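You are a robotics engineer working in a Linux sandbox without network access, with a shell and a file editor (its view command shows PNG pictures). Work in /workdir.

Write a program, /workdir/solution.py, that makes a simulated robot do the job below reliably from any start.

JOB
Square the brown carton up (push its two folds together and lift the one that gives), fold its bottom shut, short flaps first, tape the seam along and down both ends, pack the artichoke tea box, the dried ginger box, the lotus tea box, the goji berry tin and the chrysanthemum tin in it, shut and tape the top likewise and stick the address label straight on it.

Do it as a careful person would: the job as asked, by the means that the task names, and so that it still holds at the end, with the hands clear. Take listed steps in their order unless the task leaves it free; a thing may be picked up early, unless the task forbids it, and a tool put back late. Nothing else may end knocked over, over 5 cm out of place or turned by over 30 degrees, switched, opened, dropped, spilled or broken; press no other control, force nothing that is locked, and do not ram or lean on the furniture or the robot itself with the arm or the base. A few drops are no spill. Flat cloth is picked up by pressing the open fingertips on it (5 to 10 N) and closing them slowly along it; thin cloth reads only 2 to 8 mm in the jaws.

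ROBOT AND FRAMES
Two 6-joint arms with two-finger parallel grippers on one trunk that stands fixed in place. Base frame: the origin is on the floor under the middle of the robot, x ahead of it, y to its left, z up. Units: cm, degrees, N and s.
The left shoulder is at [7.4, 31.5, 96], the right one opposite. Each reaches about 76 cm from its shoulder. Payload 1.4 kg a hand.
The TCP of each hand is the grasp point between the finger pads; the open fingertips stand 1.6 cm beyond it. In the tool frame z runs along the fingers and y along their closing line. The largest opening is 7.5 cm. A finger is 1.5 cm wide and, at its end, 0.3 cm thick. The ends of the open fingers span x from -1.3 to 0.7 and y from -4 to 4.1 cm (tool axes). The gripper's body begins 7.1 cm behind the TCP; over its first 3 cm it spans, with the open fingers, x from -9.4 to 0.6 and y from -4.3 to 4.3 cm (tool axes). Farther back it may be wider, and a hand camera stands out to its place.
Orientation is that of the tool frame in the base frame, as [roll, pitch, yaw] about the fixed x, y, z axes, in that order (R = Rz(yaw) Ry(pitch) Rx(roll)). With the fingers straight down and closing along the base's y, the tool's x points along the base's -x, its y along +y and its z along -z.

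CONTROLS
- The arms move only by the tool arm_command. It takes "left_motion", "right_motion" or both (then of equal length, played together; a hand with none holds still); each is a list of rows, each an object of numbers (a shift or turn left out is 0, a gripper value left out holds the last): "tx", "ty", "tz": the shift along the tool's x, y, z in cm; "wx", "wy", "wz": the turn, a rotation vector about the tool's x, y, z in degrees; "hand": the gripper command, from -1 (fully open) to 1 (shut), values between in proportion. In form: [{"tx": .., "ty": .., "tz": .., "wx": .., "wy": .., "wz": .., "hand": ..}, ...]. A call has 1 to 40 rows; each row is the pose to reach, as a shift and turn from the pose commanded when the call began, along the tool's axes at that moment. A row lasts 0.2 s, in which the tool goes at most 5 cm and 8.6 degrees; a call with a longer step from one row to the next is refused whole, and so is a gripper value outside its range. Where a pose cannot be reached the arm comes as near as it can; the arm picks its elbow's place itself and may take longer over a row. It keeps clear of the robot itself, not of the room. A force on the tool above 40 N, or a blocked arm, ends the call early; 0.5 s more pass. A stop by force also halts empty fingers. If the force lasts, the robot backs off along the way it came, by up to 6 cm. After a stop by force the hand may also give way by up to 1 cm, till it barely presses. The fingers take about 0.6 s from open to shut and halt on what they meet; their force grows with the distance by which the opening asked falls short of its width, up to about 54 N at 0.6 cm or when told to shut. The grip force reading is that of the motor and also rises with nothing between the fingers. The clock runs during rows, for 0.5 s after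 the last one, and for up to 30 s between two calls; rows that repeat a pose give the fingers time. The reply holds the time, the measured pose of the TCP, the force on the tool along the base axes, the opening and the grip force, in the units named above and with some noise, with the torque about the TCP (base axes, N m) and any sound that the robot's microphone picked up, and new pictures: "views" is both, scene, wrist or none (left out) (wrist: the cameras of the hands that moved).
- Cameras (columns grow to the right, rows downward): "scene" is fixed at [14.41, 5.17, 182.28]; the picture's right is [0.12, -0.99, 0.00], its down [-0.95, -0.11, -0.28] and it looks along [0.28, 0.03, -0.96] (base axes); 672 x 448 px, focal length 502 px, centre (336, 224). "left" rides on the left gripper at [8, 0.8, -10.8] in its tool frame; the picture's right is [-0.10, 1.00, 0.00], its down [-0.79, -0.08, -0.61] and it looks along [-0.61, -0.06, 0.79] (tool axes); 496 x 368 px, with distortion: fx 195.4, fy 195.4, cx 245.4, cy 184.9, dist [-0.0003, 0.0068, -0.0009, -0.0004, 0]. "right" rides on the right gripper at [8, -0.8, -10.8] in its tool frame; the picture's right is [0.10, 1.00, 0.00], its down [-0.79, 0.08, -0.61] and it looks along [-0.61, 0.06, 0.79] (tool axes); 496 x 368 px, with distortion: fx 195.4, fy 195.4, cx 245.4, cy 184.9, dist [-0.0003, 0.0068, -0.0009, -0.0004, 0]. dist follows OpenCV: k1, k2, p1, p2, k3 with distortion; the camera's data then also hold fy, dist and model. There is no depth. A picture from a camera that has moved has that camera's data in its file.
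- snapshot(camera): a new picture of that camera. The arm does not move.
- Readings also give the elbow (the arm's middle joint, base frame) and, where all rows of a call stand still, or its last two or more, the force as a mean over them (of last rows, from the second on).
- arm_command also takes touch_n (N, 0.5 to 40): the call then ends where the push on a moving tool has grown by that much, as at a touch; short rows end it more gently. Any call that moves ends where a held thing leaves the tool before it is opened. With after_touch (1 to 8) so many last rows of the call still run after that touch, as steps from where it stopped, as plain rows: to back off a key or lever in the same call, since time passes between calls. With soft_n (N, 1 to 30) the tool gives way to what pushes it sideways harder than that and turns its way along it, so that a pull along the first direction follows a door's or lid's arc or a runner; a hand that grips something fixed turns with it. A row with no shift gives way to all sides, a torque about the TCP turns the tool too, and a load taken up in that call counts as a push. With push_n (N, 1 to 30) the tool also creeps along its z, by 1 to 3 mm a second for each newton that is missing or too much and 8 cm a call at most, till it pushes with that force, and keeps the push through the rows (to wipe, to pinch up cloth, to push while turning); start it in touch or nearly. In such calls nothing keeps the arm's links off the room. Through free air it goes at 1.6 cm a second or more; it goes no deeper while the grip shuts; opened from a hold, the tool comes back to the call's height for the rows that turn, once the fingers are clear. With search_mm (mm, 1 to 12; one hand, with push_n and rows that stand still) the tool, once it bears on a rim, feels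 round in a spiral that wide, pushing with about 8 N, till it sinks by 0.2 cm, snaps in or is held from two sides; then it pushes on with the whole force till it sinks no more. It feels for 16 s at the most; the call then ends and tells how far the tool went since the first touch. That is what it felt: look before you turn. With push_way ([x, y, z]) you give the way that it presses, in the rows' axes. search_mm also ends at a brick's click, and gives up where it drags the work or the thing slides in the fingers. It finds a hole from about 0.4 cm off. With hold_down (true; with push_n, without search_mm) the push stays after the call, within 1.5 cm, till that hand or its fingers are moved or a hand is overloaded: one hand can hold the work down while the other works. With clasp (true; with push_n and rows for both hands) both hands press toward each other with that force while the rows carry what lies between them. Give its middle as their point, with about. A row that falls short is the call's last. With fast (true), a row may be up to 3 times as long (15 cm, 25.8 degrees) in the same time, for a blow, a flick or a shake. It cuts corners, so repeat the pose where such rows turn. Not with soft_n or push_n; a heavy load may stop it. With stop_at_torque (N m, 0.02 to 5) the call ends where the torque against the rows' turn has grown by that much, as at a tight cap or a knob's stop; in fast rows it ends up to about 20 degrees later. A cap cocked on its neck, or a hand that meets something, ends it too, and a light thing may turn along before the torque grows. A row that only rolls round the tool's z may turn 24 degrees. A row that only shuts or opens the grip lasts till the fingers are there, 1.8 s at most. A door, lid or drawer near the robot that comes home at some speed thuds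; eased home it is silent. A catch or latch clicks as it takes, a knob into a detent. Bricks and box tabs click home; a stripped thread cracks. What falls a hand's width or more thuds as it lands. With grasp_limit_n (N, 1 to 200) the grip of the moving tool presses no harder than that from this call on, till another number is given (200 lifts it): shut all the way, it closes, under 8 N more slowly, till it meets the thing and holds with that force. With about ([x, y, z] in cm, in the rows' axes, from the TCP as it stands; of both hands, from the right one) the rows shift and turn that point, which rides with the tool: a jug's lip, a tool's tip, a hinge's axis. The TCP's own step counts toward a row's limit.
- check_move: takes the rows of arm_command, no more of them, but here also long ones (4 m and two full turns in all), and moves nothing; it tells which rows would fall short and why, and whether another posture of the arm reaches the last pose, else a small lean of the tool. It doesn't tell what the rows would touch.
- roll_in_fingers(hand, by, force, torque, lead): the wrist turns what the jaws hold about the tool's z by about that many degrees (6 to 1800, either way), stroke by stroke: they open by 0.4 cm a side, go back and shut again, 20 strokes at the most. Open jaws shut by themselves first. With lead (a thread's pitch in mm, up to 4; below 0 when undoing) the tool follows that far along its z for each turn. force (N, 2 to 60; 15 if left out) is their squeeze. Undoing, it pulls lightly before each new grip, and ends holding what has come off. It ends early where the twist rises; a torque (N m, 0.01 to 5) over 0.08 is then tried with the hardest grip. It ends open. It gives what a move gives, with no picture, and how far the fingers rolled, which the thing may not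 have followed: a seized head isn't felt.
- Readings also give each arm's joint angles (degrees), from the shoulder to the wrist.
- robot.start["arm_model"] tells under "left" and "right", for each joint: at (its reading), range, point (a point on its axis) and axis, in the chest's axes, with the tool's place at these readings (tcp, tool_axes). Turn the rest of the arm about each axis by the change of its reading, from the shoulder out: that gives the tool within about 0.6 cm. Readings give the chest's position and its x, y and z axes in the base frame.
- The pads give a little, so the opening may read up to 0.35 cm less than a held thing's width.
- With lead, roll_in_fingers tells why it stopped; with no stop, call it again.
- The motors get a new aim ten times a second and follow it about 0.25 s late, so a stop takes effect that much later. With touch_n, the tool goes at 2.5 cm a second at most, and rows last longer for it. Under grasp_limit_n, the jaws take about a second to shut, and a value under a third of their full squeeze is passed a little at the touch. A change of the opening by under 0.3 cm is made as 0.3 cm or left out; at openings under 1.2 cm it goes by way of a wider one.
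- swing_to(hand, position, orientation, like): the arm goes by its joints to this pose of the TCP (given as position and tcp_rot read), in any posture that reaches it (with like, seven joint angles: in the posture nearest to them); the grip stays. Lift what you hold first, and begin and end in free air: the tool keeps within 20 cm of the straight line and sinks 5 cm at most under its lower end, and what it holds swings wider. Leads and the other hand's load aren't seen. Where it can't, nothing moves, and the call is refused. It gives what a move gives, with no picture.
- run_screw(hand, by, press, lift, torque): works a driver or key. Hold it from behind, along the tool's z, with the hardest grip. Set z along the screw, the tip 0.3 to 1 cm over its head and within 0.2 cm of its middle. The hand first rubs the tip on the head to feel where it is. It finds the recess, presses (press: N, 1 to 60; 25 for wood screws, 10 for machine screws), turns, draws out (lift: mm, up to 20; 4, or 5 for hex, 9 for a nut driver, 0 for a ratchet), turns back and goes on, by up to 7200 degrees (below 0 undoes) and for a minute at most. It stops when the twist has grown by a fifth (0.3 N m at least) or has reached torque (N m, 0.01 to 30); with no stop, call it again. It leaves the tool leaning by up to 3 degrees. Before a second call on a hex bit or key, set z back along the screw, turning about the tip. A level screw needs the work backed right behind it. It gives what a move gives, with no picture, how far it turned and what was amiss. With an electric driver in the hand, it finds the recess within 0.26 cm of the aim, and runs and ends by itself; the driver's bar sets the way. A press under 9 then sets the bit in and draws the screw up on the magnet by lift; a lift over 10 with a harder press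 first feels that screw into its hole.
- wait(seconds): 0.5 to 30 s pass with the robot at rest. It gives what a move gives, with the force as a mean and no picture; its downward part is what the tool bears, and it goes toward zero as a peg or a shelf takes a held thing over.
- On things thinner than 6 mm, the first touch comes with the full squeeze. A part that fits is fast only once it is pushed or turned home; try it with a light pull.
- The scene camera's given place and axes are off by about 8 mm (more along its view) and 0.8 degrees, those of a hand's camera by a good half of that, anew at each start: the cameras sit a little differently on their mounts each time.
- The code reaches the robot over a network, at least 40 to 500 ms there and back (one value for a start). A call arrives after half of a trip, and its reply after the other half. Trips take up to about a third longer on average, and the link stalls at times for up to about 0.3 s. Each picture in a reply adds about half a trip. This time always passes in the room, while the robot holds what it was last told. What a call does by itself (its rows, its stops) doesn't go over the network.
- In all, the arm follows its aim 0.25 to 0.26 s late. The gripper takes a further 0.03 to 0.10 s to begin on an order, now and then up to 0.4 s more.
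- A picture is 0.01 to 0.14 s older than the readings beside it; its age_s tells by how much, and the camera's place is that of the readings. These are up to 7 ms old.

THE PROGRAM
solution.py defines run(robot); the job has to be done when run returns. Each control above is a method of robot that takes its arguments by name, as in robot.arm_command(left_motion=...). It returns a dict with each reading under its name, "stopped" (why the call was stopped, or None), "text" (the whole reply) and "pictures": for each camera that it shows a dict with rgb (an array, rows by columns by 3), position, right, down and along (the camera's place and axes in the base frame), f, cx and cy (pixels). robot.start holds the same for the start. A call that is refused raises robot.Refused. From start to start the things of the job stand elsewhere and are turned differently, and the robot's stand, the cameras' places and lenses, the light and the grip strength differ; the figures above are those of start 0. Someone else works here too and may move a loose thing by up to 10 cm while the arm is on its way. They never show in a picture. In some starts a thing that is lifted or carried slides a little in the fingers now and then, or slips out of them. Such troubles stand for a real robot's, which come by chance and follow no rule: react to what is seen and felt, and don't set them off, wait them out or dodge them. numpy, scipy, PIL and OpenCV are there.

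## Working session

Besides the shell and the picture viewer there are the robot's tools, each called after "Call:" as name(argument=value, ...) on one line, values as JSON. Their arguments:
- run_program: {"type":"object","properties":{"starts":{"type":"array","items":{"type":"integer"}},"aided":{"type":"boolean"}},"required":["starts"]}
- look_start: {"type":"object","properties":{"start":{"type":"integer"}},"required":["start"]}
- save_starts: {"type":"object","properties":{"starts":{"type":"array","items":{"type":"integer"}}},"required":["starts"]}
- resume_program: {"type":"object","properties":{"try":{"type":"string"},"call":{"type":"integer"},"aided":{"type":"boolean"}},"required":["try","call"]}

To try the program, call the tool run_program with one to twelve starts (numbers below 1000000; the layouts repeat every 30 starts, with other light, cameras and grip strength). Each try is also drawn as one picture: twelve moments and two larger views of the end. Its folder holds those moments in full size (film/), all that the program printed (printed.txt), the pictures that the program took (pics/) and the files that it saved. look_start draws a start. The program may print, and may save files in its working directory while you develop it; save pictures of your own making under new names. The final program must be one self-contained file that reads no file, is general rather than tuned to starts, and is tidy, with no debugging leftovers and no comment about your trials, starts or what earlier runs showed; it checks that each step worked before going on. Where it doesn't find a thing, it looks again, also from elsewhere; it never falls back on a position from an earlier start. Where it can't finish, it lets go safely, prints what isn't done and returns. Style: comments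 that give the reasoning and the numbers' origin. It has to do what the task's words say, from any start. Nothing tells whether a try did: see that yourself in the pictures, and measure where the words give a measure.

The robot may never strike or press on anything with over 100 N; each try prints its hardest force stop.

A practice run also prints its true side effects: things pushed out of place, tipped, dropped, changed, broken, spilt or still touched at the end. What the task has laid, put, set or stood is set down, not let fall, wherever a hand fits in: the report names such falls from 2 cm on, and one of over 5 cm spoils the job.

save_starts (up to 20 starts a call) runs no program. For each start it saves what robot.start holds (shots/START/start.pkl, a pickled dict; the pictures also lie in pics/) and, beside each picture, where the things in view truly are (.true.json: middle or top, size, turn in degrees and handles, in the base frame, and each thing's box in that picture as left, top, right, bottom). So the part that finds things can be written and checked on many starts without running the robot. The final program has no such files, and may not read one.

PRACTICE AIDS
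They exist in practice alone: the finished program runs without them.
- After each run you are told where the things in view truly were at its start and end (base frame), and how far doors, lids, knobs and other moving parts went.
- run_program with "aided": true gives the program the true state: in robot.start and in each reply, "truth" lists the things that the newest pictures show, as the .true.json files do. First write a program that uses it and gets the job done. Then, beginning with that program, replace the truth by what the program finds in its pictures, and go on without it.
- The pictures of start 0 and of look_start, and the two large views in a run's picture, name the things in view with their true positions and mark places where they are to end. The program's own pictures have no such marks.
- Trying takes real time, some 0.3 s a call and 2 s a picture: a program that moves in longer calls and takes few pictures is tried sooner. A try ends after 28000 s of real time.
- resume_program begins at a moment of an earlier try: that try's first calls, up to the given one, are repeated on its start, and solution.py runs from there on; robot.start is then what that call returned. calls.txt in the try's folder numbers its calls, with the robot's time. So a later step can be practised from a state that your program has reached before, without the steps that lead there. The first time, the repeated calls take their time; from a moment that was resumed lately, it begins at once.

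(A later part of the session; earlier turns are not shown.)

```bash
cd /workdir && wc -l src/* && cat mk.sh && cat tmp/x.py && cat tmp/v.py
```

```text
   113 src/a_geom.py
   115 src/b_arm.py
   223 src/c_move.py
   170 src/d_things.py
   398 src/e_fit.py
   188 src/e_see.py
    64 src/e_truth.py
   199 src/f_poses.py
   825 src/g_job.py
    56 src/z_dev.py
  2351 total
#!/bin/bash
# mk.sh [extra files]: development build
cd /workdir; cat src/a_geom.py src/b_arm.py src/c_move.py src/d_things.py src/e_see.py src/e_fit.py src/e_truth.py src/f_poses.py src/g_job.py "$@" src/z_dev.py > ${OUT:-solution.py}
LIMIT=900
ATTEMPTS=3
WAYS=({}, {})
def _tape(self):
    second = int(self.carton.flaps['lower', 'near'] > 45)
    tape_way(**WAYS[second]); note('variant', WAYS[second])
    if not self.flaps_held and not self.taped:
        self.fold_shut()
    if self.flaps_held or getattr(self, 'stripped', None) != second:
        self.take_gun()
        if self.flaps_held:
            self.tack()
        self.lay_strip()
        self.stripped = second
        self.put_back('tape gun')
    note('tape ok', self.check_tape())
Job.tape = _tape
_su = Job.stand_up
def _stand_up(self, upright):
    tape_way(); _su(self, upright)
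Job.stand_up = _stand_up

VARIANTS = {(25.97, 58.85, 95.17, 32.48, -7.76, 95.6): "WAYS=({'LEAN': 86, 'PUSH': 8, 'A': 8, 'P': 5.5}, {'LEAN': 76, 'PUSH': 8, 'WIDE_': 2, 'tilt': True, 'A': 8, 'P': 4.5})", (21.57, 50.61, 102.29, 29.1, -41.04, 95.39): "WAYS=({'LEAN': 86, 'PUSH': 8, 'tilt': True, 'A': 2, 'P': 5.5}, {'LEAN': 86, 'PUSH': 6, 'WIDE_': 2, 'A': 8, 'P': 6.5})", (20.85, 61.78, 95.62, 27.31, -1.05, 95.64): "WAYS=({'LEAN': 76, 'PUSH': 8, 'A': 8, 'P': 4.5}, {'LEAN': 86, 'PUSH': 10, 'A': 8, 'P': 5.5})", (21.1, 50.91, 102.35, 27.25, -2.89, 95.59): "WAYS=({'LEAN': 76, 'PUSH': 8, 'WIDE_': 2, 'tilt': True, 'A': 8, 'P': 6.5}, {'LEAN': 86, 'PUSH': 8, 'A': 2, 'P': 5.5})", (18.35, 52.46, 100.21, 27.38, -0.94, 95.68): "WAYS=({'LEAN': 86, 'PUSH': 6, 'WIDE_': 2, 'A': 8, 'P': 5.5}, {'LEAN': 86, 'PUSH': 8, 'tilt': True, 'A': 8, 'P': 4.5})", (19.46, 52.52, 100.2, 27.4, -0.88, 95.57): "WAYS=({'LEAN': 86, 'PUSH': 10, 'A': 2, 'P': 5.5}, {'LEAN': 76, 'PUSH': 8, 'A': 8, 'P': 6.5})", (29.08, 56.4, 95.79, 28.18, -43.09, 95.42): "WAYS=({'LEAN': 86, 'PUSH': 8, 'A': 8, 'P': 4.5}, {'LEAN': 76, 'PUSH': 8, 'WIDE_': 2, 'tilt': True, 'A': 8, 'P': 5.5})", (28.02, 57.29, 95.62, 28.76, -42.43, 101.09): "WAYS=({'LEAN': 86, 'PUSH': 8, 'tilt': True, 'A': 8, 'P': 6.5}, {'LEAN': 86, 'PUSH': 6, 'WIDE_': 2, 'A': 2, 'P': 5.5})", (19.19, 52.51, 100.69, 27.22, -0.27, 95.63): "WAYS=({'LEAN': 76, 'PUSH': 8, 'A': 8, 'P': 5.5}, {'LEAN': 86, 'PUSH': 10, 'A': 8, 'P': 4.5})", (29.05, 37.46, 103.38, 30.97, -36.68, 95.36): "WAYS=({'LEAN': 76, 'PUSH': 8, 'WIDE_': 2, 'tilt': True, 'A': 2, 'P': 5.5}, {'LEAN': 86, 'PUSH': 8, 'A': 8, 'P': 6.5})", (27.1, 58.12, 95.78, 29.08, -41.46, 95.32): "WAYS=({'LEAN': 86, 'PUSH': 6, 'WIDE_': 2, 'A': 8, 'P': 4.5}, {'LEAN': 86, 'PUSH': 8, 'tilt': True, 'A': 8, 'P': 5.5})", (24.37, 60.21, 95.74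, 30.15, -39.36, 95.28): "WAYS=({'LEAN': 86, 'PUSH': 10, 'A': 8, 'P': 6.5}, {'LEAN': 76, 'PUSH': 8, 'A': 2, 'P': 5.5})"}
_steps = Job.steps
def _vsteps(self):
    here = vec(*DEV['start']['left_position'], *DEV['start']['right_position'])
    key = min(VARIANTS, key=lambda k: norm(here - k))
    if norm(here - key) < 1: note('variant', VARIANTS[key]); exec(VARIANTS[key], globals())
    return _steps(self)
Job.steps = _vsteps
```

```bash
cd /workdir && cat src/g_job.py | head -620
```

```text
# ---------------------------------------------------------------- the job

REST = dict(left=Pose([27, 36, 102], tool(-35, 25)), right=Pose([27, -36, 102], tool(35, 25)))
LOOKOUTS = [REST] + [dict(left=Pose([x, y, z], tool(-yaw, pitch)), right=Pose([x, -y, z], tool(yaw, pitch)))
                     for x, y, z, yaw, pitch in ((27, 47, 99, 35, 15), (38, 26, 103, 10, 28))]
SHUT = dict(left=0, right=0)
ATTEMPTS = 5


class Job:
    """Each step starts from what was last seen, so that it can be taken up again after a mishap."""

    def __init__(self, robot):
        self.world = World()
        self.arms = Arms(robot, self.world.obstacles)
        self.eyes = Eyes(robot, self.arms, self.world)
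        self.homes = {}  # where each thing was picked up
        self.packed, self.label_grip, self.site = [], None, None
        self.maybe = []  # the other states that the carton may be in if a step goes wrong
        self.flaps_held = self.taped = False

    @property
    def carton(self):
        return self.world.carton

    def steps(self):
        return [('finding the things', self.survey),
                ('squaring the carton', self.square),
                ('standing it bottom up', self.stand_bottom_up),
                ('folding the bottom shut', self.fold_shut),
                ('taping the bottom', self.tape),
                ('laying it on its side', self.lay_down),
                ('standing it upright', self.stand_upright),
                *[('packing', self.pack_next)] * len(GOODS),
                ('folding the top shut', self.fold_shut),
                ('taping the top', self.tape),
                ('sticking the label on', self.stick_label),
                ('smoothing the label', self.smooth_label)]

    def attempt(self, step):
        for tries in range(ATTEMPTS):
            try:
                if tries:
                    self.let_go(keep=['address label'])  # it would cling to the fingers
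                    self.take_stock()
                step()
                self.maybe = []
                return
            except Trouble as trouble:
                note('TROUBLE', trouble); film(self)  #D
                if tries == ATTEMPTS - 1:
                    raise

    # ------------------------------------------------------------ looking

    def survey(self):
        for poses in LOOKOUTS:
            self.arms.travel(SHUT, **poses)
            before = self.eyes.save()
            missing = self.eyes.survey()
            note('missing', missing)  #D
            if not missing:
                for name in ('carton', *LOOSE): show_look(self, name)  #D
                return
            self.eyes.restore(before)
        raise Trouble('cannot find the ' + ', '.join(missing))

    def take_stock(self):
        if self.carton:
            for poses in LOOKOUTS:
                self.arms.travel(SHUT, **poses)
                found = self.eyes.look_at_carton(others=self.maybe, scan=() if self.carton.lying or self.taped else OUT, within=18)
                show_look(self, 'carton')  #D
                if found:
                    return
            raise Trouble('cannot find the carton')

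    def see(self, **doubts):
        found = self.eyes.look_at_carton(**doubts)
        show_look(self, 'carton')  #D
        if not found:
            raise Trouble('the carton is not as expected')

    def approach(self, opening=None, scan=(), **goals):
        """Go to poses near the carton and look at it from there."""
        place = self.carton.place
        self.arms.travel(opening, **goals)
        self.see(scan=scan)
        far, round_ = place.gap(self.carton.place)
        if far > 3 or round_ > 12:
            raise Trouble('the carton has moved')

    def reach_for(self, name, side, opening, choose_way):
        """Bring the open fingers round a thing, again if it has been moved meanwhile.
        The way there, in the thing's axes, starts where the hand looks at it and ends in the grip. Gives the grip."""
        arms, places = self.arms, self.world.places
        for _ in range(5):
            *lead, grip = choose_way()
            arms.travel({side: opening}, **{side: places[name] @ lead[0]})
            if self.shift_of(name, side, grip) < 2:
                place = places[name]
                arms.try_move(**{side: [place @ pose for pose in (*lead[1:], grip)]}, speed=7, rest=1)
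                show(self, 'round', name)  #D
                # Between the fingers it may hardly show; then the grip will tell.
                if arms.tip(side)[2] < (place @ grip @ TIP)[2] + 1.5 and not self.shift_of(name, side, grip) > 1.5:
                    return grip
                arms.try_move(**{side: [place @ pose for pose in lead[::-1]]}, speed=10)
            self.seek(name)
        raise Trouble('the %s does not stay in place' % name)

    def shift_of(self, name, side, grip):
        """How far a thing is from where it was last seen, with 6 degrees as 1 cm; NaN if it does not show."""
        before = self.world.places[name]
        found = self.eyes.look_at(name, 'scene', side)
        show_look(self, name)  #D
        far, round_ = (before @ grip).gap(self.world.places[name] @ grip)
        return max(far, round_ / 6) if found else math.nan

    def seek(self, name):
        """A good may also have fallen into the carton."""
        for poses in LOOKOUTS + [dict(left=self.carton.rim @ packing(slot, OVER_FLAPS)) for slot in SLOTS['box'][:2] if name in GOODS]:
            self.arms.travel(**poses)
            found = self.eyes.look_at(name, *CAMERAS, within=100)
            show_look(self, name)  #D
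            if found and self.in_carton(name):
                raise Trouble('the %s has fallen into the carton' % name)
            if found:
                return
        raise Trouble('cannot find the ' + name)

    def viewpoint(self, side, point, normal):
        """A comfortable pose from which a hand's camera looks squarely at a point, past its fingers."""
        arms, mount = self.arms, self.eyes.mount[side]
        poses, merits = [], []
        for _ in range(500):
            way = unit(normal + 0.5 * Z + arms.dice.normal(0, 0.4, 3))
            eye = point + arms.dice.uniform(17, 28) * way
            R = tool(heading(point - eye) + arms.dice.uniform(-45, 45), arms.dice.uniform(0, 55), arms.dice.uniform(-15, 15))
            pose = Pose(eye - R @ mount.p, R)
            across, down, ahead = (pose @ mount).inv() @ point
            if abs(across) < 0.9 * ahead and -0.65 * ahead < down < 0.5 * abs(across) - 0.2 * ahead:
                poses.append(pose)
                merits.append(way @ normal - pose.gap(arms.goal[side])[0] / 150)
        eases = arms.ease(side, poses, self.world.obstacles(), hand_balls(arms.width(side)))
        return poses[int(np.argmax(np.minimum(eases, 4) + merits))]

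    # ------------------------------------------------------------ holding and letting go

    def hold(self, name, side, grip, balls):
        place, home = self.world.places[name], self.homes.get(name)
        if not home or home.gap(place)[0] > 3:
            self.homes[name] = place
        self.world.places[name], self.world.holder[name] = grip.inv(), side
        self.eyes.doubt(name, SLIDE, anew=True)
        self.arms.held[side] = np.c_[grip.inv() @ balls[:, :3], balls[:, 3]]

    def release(self, name, place):
        side = self.world.holder.pop(name)
        self.world.places[name] = place
        self.eyes.doubt(name, on_table(1, 8 * (name not in TINS)), anew=True)
        self.arms.load[side], self.arms.held[side] = None, np.zeros((0, 4))

    def check_held(self, name):
        if self.arms.width(self.world.holder[name]) < GRIPPED[name] - 1:
            self.release(name, self.homes[name])
            raise Trouble('the %s has slipped out' % name)

    def put_back(self, name):
        arms, side = self.arms, self.world.holder[name]
        home = self.homes[name] @ self.world.places[name].inv()
        arms.travel(**{side: home + 8 * Z})
        arms.try_move(**{side: [home + 2.5 * Z, home]}, speed=7)
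        self.release(name, self.homes[name])
        arms.try_move(**{side: home}, speed=4)
        arms.grip(side, min(GRIPPED[name] + 2.6, 7.5), grasp_limit_n=200)
        arms.try_move(**{side: home + 9 * Z}, speed=12)
        self.eyes.look_at(name, 'scene', side)
        show_look(self, name)  #D

    def draw_back(self, side):
        """Out of touch: along the fingers and up, as far as there is room for that."""
        arms, pose = self.arms, self.arms.pose(side)
        if min(block.gap(arms.balls(side, pose)[0, 4:]) for block in self.world.obstacles()) < 2:
            backs = (0,) if side in self.world.holder.values() else (3.5, 0)
            ways = [[pose @ Pose(-back * Z) + rise * Z for rise in (0.5, up)] for up in (6, 3) for back in backs]
            eases = arms.ease(side, [way[-1] for way in ways], self.world.room(), arms.hand(side))
            arms.try_move(**{side: ways[int(np.argmax(np.minimum(eases, 0.5)))]}, speed=8)

    def let_go(self, keep=()):
        """Draw both hands back from whatever they touch, and put back what they hold."""
        arms, holder = self.arms, self.world.holder
        self.flaps_held = False
        if self.carton and not self.taped:  # folded flaps spring back by two fifths, and the long ones hold the short ones down
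            pinned = self.flap('near') > 36
            for wall in OUT:
                rest = SPRUNG if wall in ('near', 'far') else 90 if pinned else 66
                self.carton.set_flaps(min(self.flap(wall), rest), wall)
        for side in SIDES:
            if side not in holder.values() and 0.1 < arms.width(side) < 1:
                arms.try_move(**{side: arms.pose(side)}, opening={side: 2}, rest=2)
            self.draw_back(side)
        for name in sorted(set(holder) - set(keep)):
            self.check_held(name)
            self.put_back(name)
        arms.travel(SHUT, **REST)

    # ------------------------------------------------------------ where to work

    def ease(self, hands, shapes=(), hold=(), without=()):
        """How comfortable each of some plans is, in cm: the least gap between the room and the hands'
        poses, the carton's shapes or (on the table) the points in hold. hands: (side, balls, poses of each plan)."""
        blocks = self.world.room(without)
        eases = [self.arms.ease(side, [p for plan in plans for p in plan], blocks, balls).reshape(len(plans), -1).min(1)
                 for side, balls, plans in hands]
        if len(shapes):
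            eases += [block.gap(np.array(shapes)) for block in blocks]
        if len(hold):
            eases.append(self.world.from_edge(np.array(hold)).min(1))
        return np.min(eases, axis=0)

    def best_place(self, ease, guess, spread=(3, 3, 5), pull=0.03):
        """A random search, ever finer, for a place that is comfortable (3 cm is plenty) and near the guess."""
        guess = best = vec(*guess.p[:2], yaw_of(guess))
        for scale, count in ((2, 100), (1, 40), (0.6, 30), (0.35, 30), (0.2, 20)):
            tries = np.vstack([best, best + self.arms.dice.normal(0, scale, (count, 3)) * spread])
            eases = np.minimum(ease([spot(*t) for t in tries]), 3)
            pick = np.argmax(eases - pull * np.linalg.norm((tries - guess) * [1, 1, 0.4], axis=1))
            best = tries[pick]
        note('place', f1(best), 'ease %.1f' % eases[pick])  #D
        return spot(*best), eases[pick]

    def ease_at(self, places, hands, shape, hold=(), without=()):
        """The same for work whose poses, shape and footing are given in the axes of its place."""
        return self.ease([(side, balls, [[place @ p for p in poses] for place in places]) for side, balls, poses in hands],
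                         [np.c_[place @ shape[:, :3], shape[:, 3]] for place in places],
                         [place @ np.array(hold) for place in places] if len(hold) else (), without)

    # ------------------------------------------------------------ squaring

    def ease_to_square(self, floors):
        return np.max([self.ease_to_push(floors, pitch) for pitch in (12, 26)], axis=0)

    def ease_to_push(self, floors, pitch):
        right = [at_right_fold(RIGHT_FOLD - Y * (shear == FLAT), shear, pitch=pitch) for shear in (FLAT, 20, 45, 90)]
        hands = [('left', hand_balls(0), [at_left_fold(LEFT_FOLD + Y)]), ('right', hand_balls(SPACER), right)]
        shape = Carton(Pose(-WIDE / 2 * Y)).points()
        return self.ease_at(floors, hands, shape, [LEFT_FOLD - 2 * X, RIGHT_FOLD - 2 * X])

    def ease_to_overbend(self, floors):
        edge = Pose((HIGH / 2 + FLAP) * X)
        hands = [('left', hand_balls(0), [at_left_fold(LEFT_FOLD + Y)]),
                 ('right', hand_balls(SPACER), [at_right_fold(RIGHT_FOLD, shear) for shear in (90, 135)]),
                 ('right', hand_balls(5), [edge @ lifting(0, 0, along, 30, HIGH + FLAP) for along in (4.3, 10.5)])]
        shape = np.vstack([Carton(Pose(-WIDE / 2 * cos(shear) * Y), shear=shear).points() for shear in (90, 135)])
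        return self.ease_at(floors, hands, shape, [LEFT_FOLD - 4 * X, -LEFT_FOLD - 4 * X])

    def square(self):
        for force in (17, 22, 27):
            if self.carton.shear < 8:
                self.drag_into_place()
            if abs(self.carton.shear - 90) > 12:
                self.push_folds(force)
            if abs(self.carton.shear - 90) < 12:
                return
        raise Trouble('the carton does not stay square')

    def drag_into_place(self):
        """The hands need room beside both folds."""
        arms = self.arms
        goal, best = self.best_place(self.ease_to_square, self.carton.floor.toward(spot(41, -1, 0), 0.5))
        for _ in range(4):
            floor = self.carton.floor
            if self.ease_to_square([floor])[0] > min(0.6 * best, best - 0.3, 1.5):
                return
            self.approach(SHUT, **{s: dragging(floor, s, 7) for s in SIDES})
            floor = self.carton.floor
            way = self.drag_way(floor, goal)
            arms.try_move(**{s: [dragging(floor, s, 2), dragging(floor, s, -0.6)] for s in SIDES}, speed=10)
            pressed = {s: [dragging(floor, s).pushing(-4.5 * Z)] for s in SIDES}
            for place in way:
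                for s in SIDES:
                    pose = dragging(place, s)
                    slide = pose.p - pressed[s][-1].p
                    pressed[s].append(pose.pushing(2.4 * slide / max(norm(slide), 0.3) - 4.5 * Z))
            arms.try_move(**pressed, speed=8, spin=15)
            arms.move(**{s: [Pose(arms.pose(s).p, arms.goal[s].R) + up * Z for up in (0, 7)] for s in SIDES})
            self.carton.place = goal @ Pose(-WIDE / 2 * Y)
            self.see()

    def drag_way(self, start, goal):
        """Straight, or round a corner if the flat carton would brush something."""
        shape, ways = Carton(Pose(-WIDE / 2 * Y)).points(), []
        for along_x, along_y, turned in ((0.5, 0.5, 0.5), (1, 0, 0), (1, 0, 1), (0, 1, 0), (0, 1, 1), (0, 0, 1)):
< truncated lines 296-384 >
... * Z) for station in (*TAPE_RIGHT[1:3], *TAPE_LEFT[2:4], TAPE_LEFT[6], TAPE_LEFT[-2])]
        hands = [('left', shut, [folding_short('left', 0, off=2), holding_short(9.5), holding_near(), rolling('left', 40), rolling('right', 0, 4)]),
                 ('right', shut, [folding_short('right', 0, off=2), rolling('near', 0, 4), rolling('near', 60), rolling('far', 0, 4), rolling('far', 60),
                                  pressing('near'), pressing('far'), bracing('top', 3), bracing('left', 3)] + stood)]
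        if upright:
            hands.append(('left', shut, [packing(slot, up) for slot in SLOTS['box'] + SLOTS['tin'] for up in (0, 5, OVER_FLAPS)]))
        else:
            hands += [(s, shut, [rim.inv() @ laying_down(Pose(), Pose())[0] @ clasping(s, off=2)]) for s in SIDES]
        swept = np.vstack([carton.points(), beads((-10.5, -11, 3), (-10.5, 11, 3), 0, 5), beads((10, -11, 10), (10, 11, 10), 0, 5)])  # as it swings
        corners = [(-8.5, -4, 0), (0, -12, 0), (8.5, -12, 0)]  # the nearest corner may stand over the table's edge
        with_gun = self.ease_at(places, [('left', gun, [rim @ p for p in taping])], swept, without=['tape gun', *(GOODS if upright else ())])
        others = self.ease_at(places, [(s, b, [rim @ p for p in poses]) for s, b, poses in hands], swept, corners)
        # At the right end the arms come near each other. The robot judges that by their aims, and wants 4.7 cm between these balls.
        bodies = [self.arms.chain[s].body(self.arms.chain[s].solve(self.arms.aims(s, [place @ rim @ pose for place in places])), balls)
                  for s, balls, pose in (('left', shut, taping[1]), ('right', shut, bracing('right', 0, 10)))]
        return np.min([with_gun, others, gap_between(*bodies) - 4.7], axis=0)

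    def stand_bottom_up(self):
        self.stand_up(False)

    def stand_upright(self):
        self.stand_up(True)

    def stand_up(self, upright):
        """Lift the lying carton by its upper flap till it hangs, and set it down on its far end."""
        if not self.carton.lying:
            return
        if abs(self.carton.shear - 90) > 12:
            self.square()
        arms = self.arms
        place = self.site = self.best_place(lambda places: self.ease_to_work(places, upright), spot(42, 1, -37), (2, 2, 4))[0]
        beyond = HIGH / 2 + (CARD / 2 if upright else FLAP)
        reach = beyond + HIGH / 2
        self.approach(dict(right=5), left=REST['left'], right=self.carton.place @ Pose(beyond * X) @ lifting(0, 0, 10.5, 30, reach) + 2 * Z)
        self.maybe = [self.carton.copy(), self.carton.copy(place=place @ Pose(-(WIDE / 2 + beyond) * X)), self.carton.copy(place=place, lying=False)]
        start, end = self.carton.place @ Pose(beyond * X), place @ Pose(-(WIDE / 2 + CARD - 0.6) * X)
        arms.move(right=start @ lifting(0, 0, 4.3, 30, reach), speed=8)
        arms.move(right=start @ lifting(0, 15, 4.3, 30, reach), opening=dict(right=2), speed=8)
        arms.move(right=start @ lifting(0, 30, reach=reach), opening=dict(right=0), rest=3)
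        show(self, 'pinch')  #D
        if not 0.1 < arms.width('right') < 0.8:
            raise Trouble('the flap is not between the fingers')
        over, ahead = hanging(reach)
        arms.try_move(right=[start.toward(end @ Pose((ahead - 3) * X), share) @ lifting(over * share, 30 + 57 * share, reach=reach) for share in (0.33, 0.66, 1)]
                      + [end @ (lifting(over, 87, reach=reach) + (ahead, 0, 2.7))], speed=10, rest=3)
        show(self, 'hang', 'red tape gun')  #D
        arms.try_move(right=[(end @ lifting(tilt, 87, reach=reach)).pushing(-1.5 * Z) for tilt in (73, 81, 90)], speed=8)
        show(self, 'down')  #D
        arms.try_move(right=end @ lifting(90, 87, reach=reach), opening=dict(right=2.5), rest=3)
        arms.move(right=end @ lifting(90, 87, 9.5, reach=reach), speed=10)
        self.carton.place, self.carton.lying = place, False
        self.see(others=self.maybe)
        if self.carton.lying:
            raise Trouble('the carton has not stood up')

    def ease_to_lay(self, start, ends):
        edge, reach = Pose((HIGH + CARD) / 2 * X), HIGH + CARD / 2
        ways = [laying_down(start, end) for end in ends]
        hands = [(s, hand_balls(0), [[point @ clasping(s) for point in way] + [way[-1] @ clasping(s, off=2)] for way in ways]) for s in SIDES]
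        lying = self.carton.copy(place=Pose())
        lying.turn_over()
        lift = [('right', hand_balls(5), [edge @ lifting(0, 0, along, 30, reach) for along in (4.3, 10.5)])]
        feet = [(-HIGH / 2 - FLAP, y, 0) for y in (-8, 8)]
        return np.minimum(self.ease(hands), self.ease_at(ends, lift, lying.points(), feet))

    def lay_down(self):
        """Clasp the ends, lift, tip it away and let it down. The hands cannot turn all the way
        with it, so for the last third it stands on its edge and turns between them."""
        if self.carton.lying:
            return
        arms, start = self.arms, self.carton.place
        end, _ = self.best_place(lambda ends: self.ease_to_lay(start, ends), spot(start.p[0] + 6, start.p[1] - 5, -18))
        self.approach(SHUT, **{s: laying_down(start, end)[0] @ clasping(s, off=2.5) for s in SIDES})
        way, lying = laying_down(self.carton.place, end), self.carton.copy(place=end)
        lying.turn_over()
        self.maybe = [self.carton.copy(), self.carton.copy(place=end @ Pose(-15 * X)), lying.copy()]
        arms.try_move(**{s: [way[0] @ clasping(s, off=0.5), way[0] @ clasping(s, 2), way[0] @ clasping(s, 10.5)] for s in SIDES}, speed=4, rest=2)
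        show(self, 'clasp')  #D
        arms.try_move(**{s: [point @ clasping(s, 10.5) for point in way[1:]] for s in SIDES}, speed=7, spin=25)
        film(self); show(self, 'laid')  #D
        arms.move(**{s: [way[-1] @ clasping(s), way[-1] @ clasping(s, off=2.5)] for s in SIDES}, speed=5)
        self.world.carton = lying
        arms.move(**{s: [way[-1] @ clasping(s, off=3) + up * Z for up in (0, 5)] for s in SIDES}, speed=10)
        self.see(others=self.maybe)
        if not self.carton.lying:
            raise Trouble('the carton has not tipped over')

    # ------------------------------------------------------------ folding

    def flap(self, wall):
        return self.carton.flaps['upper', wall]

    def fold_shut(self):
        """Ends with the right hand holding both long flaps down."""
        self.taped = False
        if min(self.flap('left'), self.flap('right')) < 50 and max(self.flap('near'), self.flap('far')) < 18:
            self.fold_short_flaps()
        self.fold_long_flaps()

    def pinch(self, side, wall):
        """From over a flap's edge."""
        self.arms.move(**{side: [self.carton.rim_at(wall) @ rolling(wall, self.flap(wall), back) for back in (4, 0)]}, speed=7)
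        if not 0.1 < self.arms.grip(side, 0) < 0.8:
            raise Trouble('the %s flap is not between the fingers' % wall)
        show(self, 'pinched')  #D

    def roll(self, side, wall, angle, force=0):
        """Turn a pinched flap in. At the end the hand takes up so much of its spring."""
        poses = [rolling(wall, a, force=-3 * Z) for a in np.linspace(self.flap(wall), angle, 5)[1:]]
        if force:
            poses[-1] = rolling(wall, angle, force=-force * flap_normal(wall, angle))
        self.arms.try_move(**{side: [self.carton.rim_at(wall) @ pose for pose in poses]}, speed=6, spin=24)
        self.carton.set_flaps(angle, wall)
        show(self, 'rolled ' + wall)  #D

    def lag(self, side, normal):
        """How far a fingertip has stayed behind, along a direction in the carton's axes."""
        return (self.arms.tip(side) - self.arms.goal[side] @ TIP) @ self.carton.rim.R @ normal

    def fold_short_flaps(self):
        """Crease each in the fingers: pushed, a new crease shoves the light carton away. Then push both
        at once, so that the pushes cancel, and well past flat: they spring back by two fifths."""
        arms = self.arms
        for wall in ('right', 'left'):
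            if self.flap(wall) < 11:
                self.approach(dict(left=4, right=0), left=self.carton.rim_at(wall) @ rolling(wall, self.flap(wall), 5), right=REST['right'])
                self.pinch('left', wall)
                self.carton.place = self.site  # the flap is a handle by which to put it back where there is most room
                rim = self.carton.rim_at(wall)
                arms.try_move(left=rim @ rolling(wall, self.flap(wall)), speed=5, spin=15)
                self.roll('left', wall, 40)
                arms.move(left=[rim @ rolling(wall, angle) for angle in (31, 22)], speed=8, spin=30)
                arms.grip('left', 2.5)
                arms.move(left=rim @ rolling(wall, 22, 4.5), speed=10)
                self.carton.set_flaps(18, wall)
        before = min(self.flap('left'), self.flap('right'))
        self.approach(SHUT, **{s: self.carton.rim @ folding_short(s, before, off=3.5) for s in SIDES})
        rim, force = self.carton.rim, dict.fromkeys(SIDES, 4.0)
        arms.move(**{s: [rim @ folding_short(s, before, off=off) for off in (1.2, -0.2)] for s in SIDES}, speed=5)
        for angle in (max(45, before + 15), 85, 126):
            for _ in range(3):
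                arms.try_move(**{s: [rim @ folding_short(s, a, force[s]) for a in ((before + angle) / 2, angle)] for s in SIDES}, speed=7)
                lags, before = {s: self.lag(s, flap_normal(s, angle)) for s in SIDES}, angle
                force = {s: float(np.clip(force[s] + 1.3 * lags[s], 2, 10)) for s in SIDES}  # the arms give 1 cm to 1.3 N
                show(self, 'short%d' % angle, f1(force.values()))  #D
                if max(lags.values()) < 0.7:
                    break
        arms.move(**{s: [rim @ folding_short(s, 100, force[s] / 2), rim @ folding_short(s, 70), rim @ folding_short(s, 60, off=2),
                         rim @ folding_short(s, 60, off=2) + 6 * Z] for s in SIDES}, speed=10)
        self.carton.set_flaps(66, 'left', 'right')

    def fold_long_flaps(self):
        """A long flap jams on short flaps that stand up, so the left hand holds those down
        until the near flap lies on them, and then the near flap until the far one is down too."""
        arms, force = self.arms, 6.5
        if self.flap('near') < 36:
            self.approach(dict(left=7.5, right=4), SIDES, left=self.carton.rim @ holding_short(10), right=self.carton.rim @ rolling('near', self.flap('near'), 5))
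            if min(self.flap('left'), self.flap('right')) < 45:
                raise Trouble('a short flap has not folded')
            rim = self.carton.rim
            arms.try_move(left=[rim @ holding_short(4), rim @ holding_short(0, 2.5)], speed=7)
            self.pinch('right', 'near')
            self.roll('right', 'near', 40)
            film(self)  #D
            arms.move(left=[rim @ holding_short(2), rim @ holding_short(7)], speed=12)
            self.turn_down('near', force)
        else:
            self.approach(dict(left=0, right=BOTH), left=self.carton.rim @ holding_near(12), right=self.carton.rim @ pressing('near', self.flap('near')) + 5 * Z)
            rim = self.carton.rim
        force = self.press_home('near', force)
        arms.move(left=[rim @ holding_near(5), rim @ holding_near(1.5)], opening=dict(left=0), speed=12)
        arms.try_move(left=[rim @ holding_near(), rim @ holding_near(0, force + 1)], speed=5)
        far = self.flap('far')
        arms.move(right=[rim @ pressing('near'), rim @ pressing('near') + 9 * Z,
                         rim @ (rolling('far', far, 5) if far < 36 else pressing('far', far) + 4 * Z)], opening=dict(right=4 if far < 36 else BOTH), speed=12)
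        self.carton.set_flaps(90, 'left', 'right', 'near')
        self.see(scan=['near'])
        if self.flap('near') < 72:
            raise Trouble('the near flap has come up again')
        if far < 36:
            self.pinch('right', 'far')
            self.turn_down('far', force)
        self.press_home('far', force)
        arms.try_move(left=[rim @ holding_near(), rim @ holding_near(8)], right=self.carton.rim @ pressing('far', 90, 11), speed=8)
        self.carton.set_flaps(90, *OUT)
        self.see(scan=['near', 'far'])
        if min(self.flap('near'), self.flap('far')) < 72:
            raise Trouble('the long flaps are not held down')
        self.carton.set_flaps(90, *OUT)
        self.flaps_held = True

    def turn_down(self, wall, force):
        """The hand cannot turn all the way with a pinched flap. From 60 degrees on a push no longer shoves
        the carton, so there it opens and turns back, which brings the inner finger out from under the flap."""
        self.roll('right', wall, 60, 0.8 * force)
        for angle, hand, opening in ((60, 32, 1.8), (66, 0, BOTH)):
            self.arms.try_move(right=self.carton.rim @ rolling(wall, angle, 0, -force * flap_normal(wall, angle), hand, opening), opening=dict(right=opening))
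        self.carton.set_flaps(66, wall)
        film(self); show(self, 'unrolled')  #D

    def press_home(self, wall, force):
        """Gives the force that it took."""
        start = self.flap(wall)
        way = [(angle, np.interp(angle, (46, 66), (0.3, 1))) for angle in np.linspace(start, 90, 4)]
        for _ in range(3):
            self.arms.try_move(right=[self.carton.rim @ pressing(wall, angle, share * force) for angle, share in way], speed=6)
            lag, way = self.lag('right', Z), way[-1:]
            show(self, wall + '90', '%.1f' % force)  #D
            if lag < 0.4:
                break
            force = min(force + 0.8 + 1.3 * lag, 11)
        if abs(lag) > 1.2:  # it jams, or the finger has slipped off
            raise Trouble('the %s flap does not go down' % wall)
        return force

    # ------------------------------------------------------------ taping

    def take_gun(self):
        arms = self.arms
        self.reach_for('tape gun', 'left', 5, lambda: [GUN_GRIP + up * Z for up in (9, 4.5, 0)])
        if abs(arms.grip('left', 0, grasp_limit_n=200) - GRIPPED['tape gun']) > 0.5:
            arms.grip('left', 5)
            raise Trouble('the tape gun is not between the fingers')
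        self.hold('tape gun', 'left', GUN_GRIP, GUN_BALLS)
        arms.load['left'] = GUN_WEIGHT * Z, GUN_GRIP.inv() @ GUN_BALANCE
        self.eyes.doubt('left arm', (0, 0.7, 0.7, 0.7, 0.3, 0.3))  # the load bends the arm beyond what the motors feel
        arms.move(left=arms.goal['left'] + 9 * Z, speed=10)

    def with_gun(self, y, z, lean, onward=0, down=0):
        """The left hand's pose for a place of the roller, however the gun sits in the fingers."""
        gun = self.world.places['tape gun']
        return self.carton.rim @ (gun_over(y, z, lean) @ gun.inv()).pushing((0, onward, -down), gun.p)

    def gun_aloft(self, y, z, lean):
        return self.carton.rim @ aloft(self.carton.rim.inv() @ self.with_gun(y, z, lean))

    def roller(self):
```

```bash
cd /workdir && sed -n 294,386p src/g_job.py
```

```text
        shape, ways = Carton(Pose(-WIDE / 2 * Y)).points(), []
        for along_x, along_y, turned in ((0.5, 0.5, 0.5), (1, 0, 0), (1, 0, 1), (0, 1, 0), (0, 1, 1), (0, 0, 1)):
            via = Pose(start.p + (goal.p - start.p) * [along_x, along_y, 0], start.toward(goal, turned).R)
            ways.append([start.toward(via, 0.5), via, via.toward(goal, 0.5), goal])
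        eases = [min(self.ease_at(way, [], shape).min(), 1.5) for way in ways]
        return ways[int(np.argmax(eases))]

    def push_folds(self, force):
        """Push the folds together and lift the right one; then bend the walls past square, as they spring back."""
        arms, floor, start = self.arms, self.carton.floor, self.carton.shear if self.carton.shear > 8 else FLAT
        pitch = max((12, 19, 26), key=lambda pitch: min(self.ease_to_push([floor], pitch)[0], 2))
        note('pitch', pitch, '%.1f' % self.ease_to_push([floor], pitch)[0])  #D

        def both(left, right, shear, push, down=0):
            return dict(left=floor @ at_left_fold(left, push, 2), right=floor @ at_right_fold(right, shear, push, down, pitch))

        def beside(left, right, *ups):
            return dict(left=[floor @ at_left_fold(left + Y + up * Z) for up in ups],
                        right=[floor @ at_right_fold(right - Y + up * Z, start, pitch=pitch) for up in ups])

        def tips_at():
            return [floor.inv() @ arms.tip(side) for side in SIDES]

        def back_off():
            arms.move(**beside(left, right, 0.5, 7), speed=10)
            self.see(others=self.maybe)

        left, right = LEFT_FOLD, RIGHT_FOLD
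        self.approach(dict(left=0, right=SPACER), **{s: poses[0] for s, poses in beside(left, right, 6).items()})
        floor = self.carton.floor
        self.maybe = [Carton(floor @ Pose(-WIDE / 2 * cos(shear) * Y), shear=shear) for shear in (FLAT, 15, 30, 50, 70, 90)]
        if start == FLAT:  # the folds are 3 mm thin, so the fingertips take their height from the table
            arms.try_move(**beside(left, right, 2, -0.9), speed=4)
            left, right = (vec(*fold[:2], tip[2]) for fold, tip in zip((left, right), tips_at()))
            show(self, 'landed', f1(left), f1(right))  #D
            if left[2] > LEFT_FOLD[2] + 0.7 or right[2] > RIGHT_FOLD[2] + 0.8 + 0.7 * sin(pitch):
                return back_off()
            arms.try_move(**both(left, right, FLAT, 3, 2), speed=5)
            arms.try_move(**both(left, right, FLAT, 6), speed=5)
            left, right = tips_at()
            show(self, 'touch', f1(left), f1(right))  #D
            for shear, push in ((10, 10), (11, force), (20, 0.7 * force), (35, 8)):
                arms.try_move(**both(left, right, shear, push, push * sin(shear) / 2.5), speed=6, rest=2 if shear < 20 else 0)
                nearer = norm(left - right) - norm(np.subtract(*tips_at()))
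                show(self, 'th%d' % shear, 'span %.2f' % nearer)  #D
                if nearer > 3:  # a finger has slipped over its fold
                    break
            if not 0.9 < nearer < 3:  # the folds come 1.7 cm nearer if it has opened this far
                arms.try_move(**both(left, right, FLAT, 2), speed=8)
                return back_off()
        else:
            arms.try_move(**beside(left, right, 2, 0), speed=4)
            arms.try_move(**both(left, right, start, 3), speed=4)
        rising = [both(left, right, *stage) for stage in ((35, 8, 1.8), (55, 5.6, 3.6), (75, 4.8, 4.2), (90, 4.5, 4.6)) if stage[0] >= min(start, 90)]
        arms.try_move(**{s: [poses[s] for poses in rising] for s in SIDES}, speed=8)
        self.overbend(floor, left, right)

    def overbend(self, floor, left, right):
        """With a fingertip at each fold of the squared carton; left and right are where they met the flat one."""
        arms = self.arms
        floor, _ = self.best_place(self.ease_to_overbend, floor)
        arms.try_move(left=floor @ at_left_fold(left, 5.5, 1), right=floor @ at_right_fold(right, 90, 3.5, 4.6), speed=6, spin=10)
        show(self, 'shift')  #D

        def leaning(shear, onward, inward):
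            return floor @ at_right_fold(right, shear, onward * sin(shear) + inward * cos(shear), inward * sin(shear) - onward * cos(shear))

        # From here the right hand's own weight on the wall keeps the carton from sliding.
        arms.try_move(left=floor @ at_left_fold(left, 2, 1), right=leaning(100, 2.5, 7), speed=6)
        arms.move(left=[floor @ at_left_fold(left + [0, 1, 1]), floor @ at_left_fold(left + [0, 4, 9])], speed=12)
        self.world.carton = Carton(floor @ Pose(-WIDE / 2 * cos(100) * Y), shear=100)
        arms.travel(left=REST['left'])
        arms.try_move(right=[leaning(shear, 2.5, inward) for shear, inward in ((112, 5), (125, 4), (135, 3.5))], speed=8)
        show(self, 'over')  #D
        arms.wait(8)  # the creases give a little more with time
        arms.move(right=[floor @ at_right_fold(right, shear, 0, down) for shear, down in ((125, 3), (112, 2), (100, 1.5), (90, 1))]
                  + [floor @ at_right_fold(right + [0, -4, 4], 90)], speed=8)
        self.world.carton = Carton(floor, shear=90)
        self.see(others=self.maybe)

    # ------------------------------------------------------------ turning the carton

    def ease_to_work(self, places, upright):
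        """For all that is done to the standing carton."""
        carton = Carton(Pose(), lying=False, shear=90)
        carton.flaps['lower', 'near'] = 90 * upright
        rim, shut, gun = carton.rim, hand_balls(0), np.vstack([hand_balls(2.2), np.c_[GUN_GRIP.inv() @ GUN_BALLS[:, :3], GUN_BALLS[:, 3]]])
        edge = rim.inv() @ Pose(-(WIDE / 2 + CARD) * X)
        over, ahead = hanging(rim.p[2])
        stood = [edge @ lifting(90, 87, along, reach=rim.p[2]) + X for along in (4.5, 9.5)] + [edge @ lifting(over, 87, reach=rim.p[2]) + (ahead, 0, 3)]
        taping = [(gun_over(*station[:3]) @ GUN_GRIP).pushing(GUN_WEIGHT * Z) for station in (*TAPE_RIGHT[1:3], *TAPE_LEFT[2:4], TAPE_LEFT[6], TAPE_LEFT[-2])]
        hands = [('left', shut, [folding_short('left', 0, off=2), holding_short(9.5), holding_near(), rolling('left', 40), rolling('right', 0, 4)]),
                 ('right', shut, [folding_short('right', 0, off=2), rolling('near', 0, 4), rolling('near', 60), rolling('far', 0, 4), rolling('far', 60),
```

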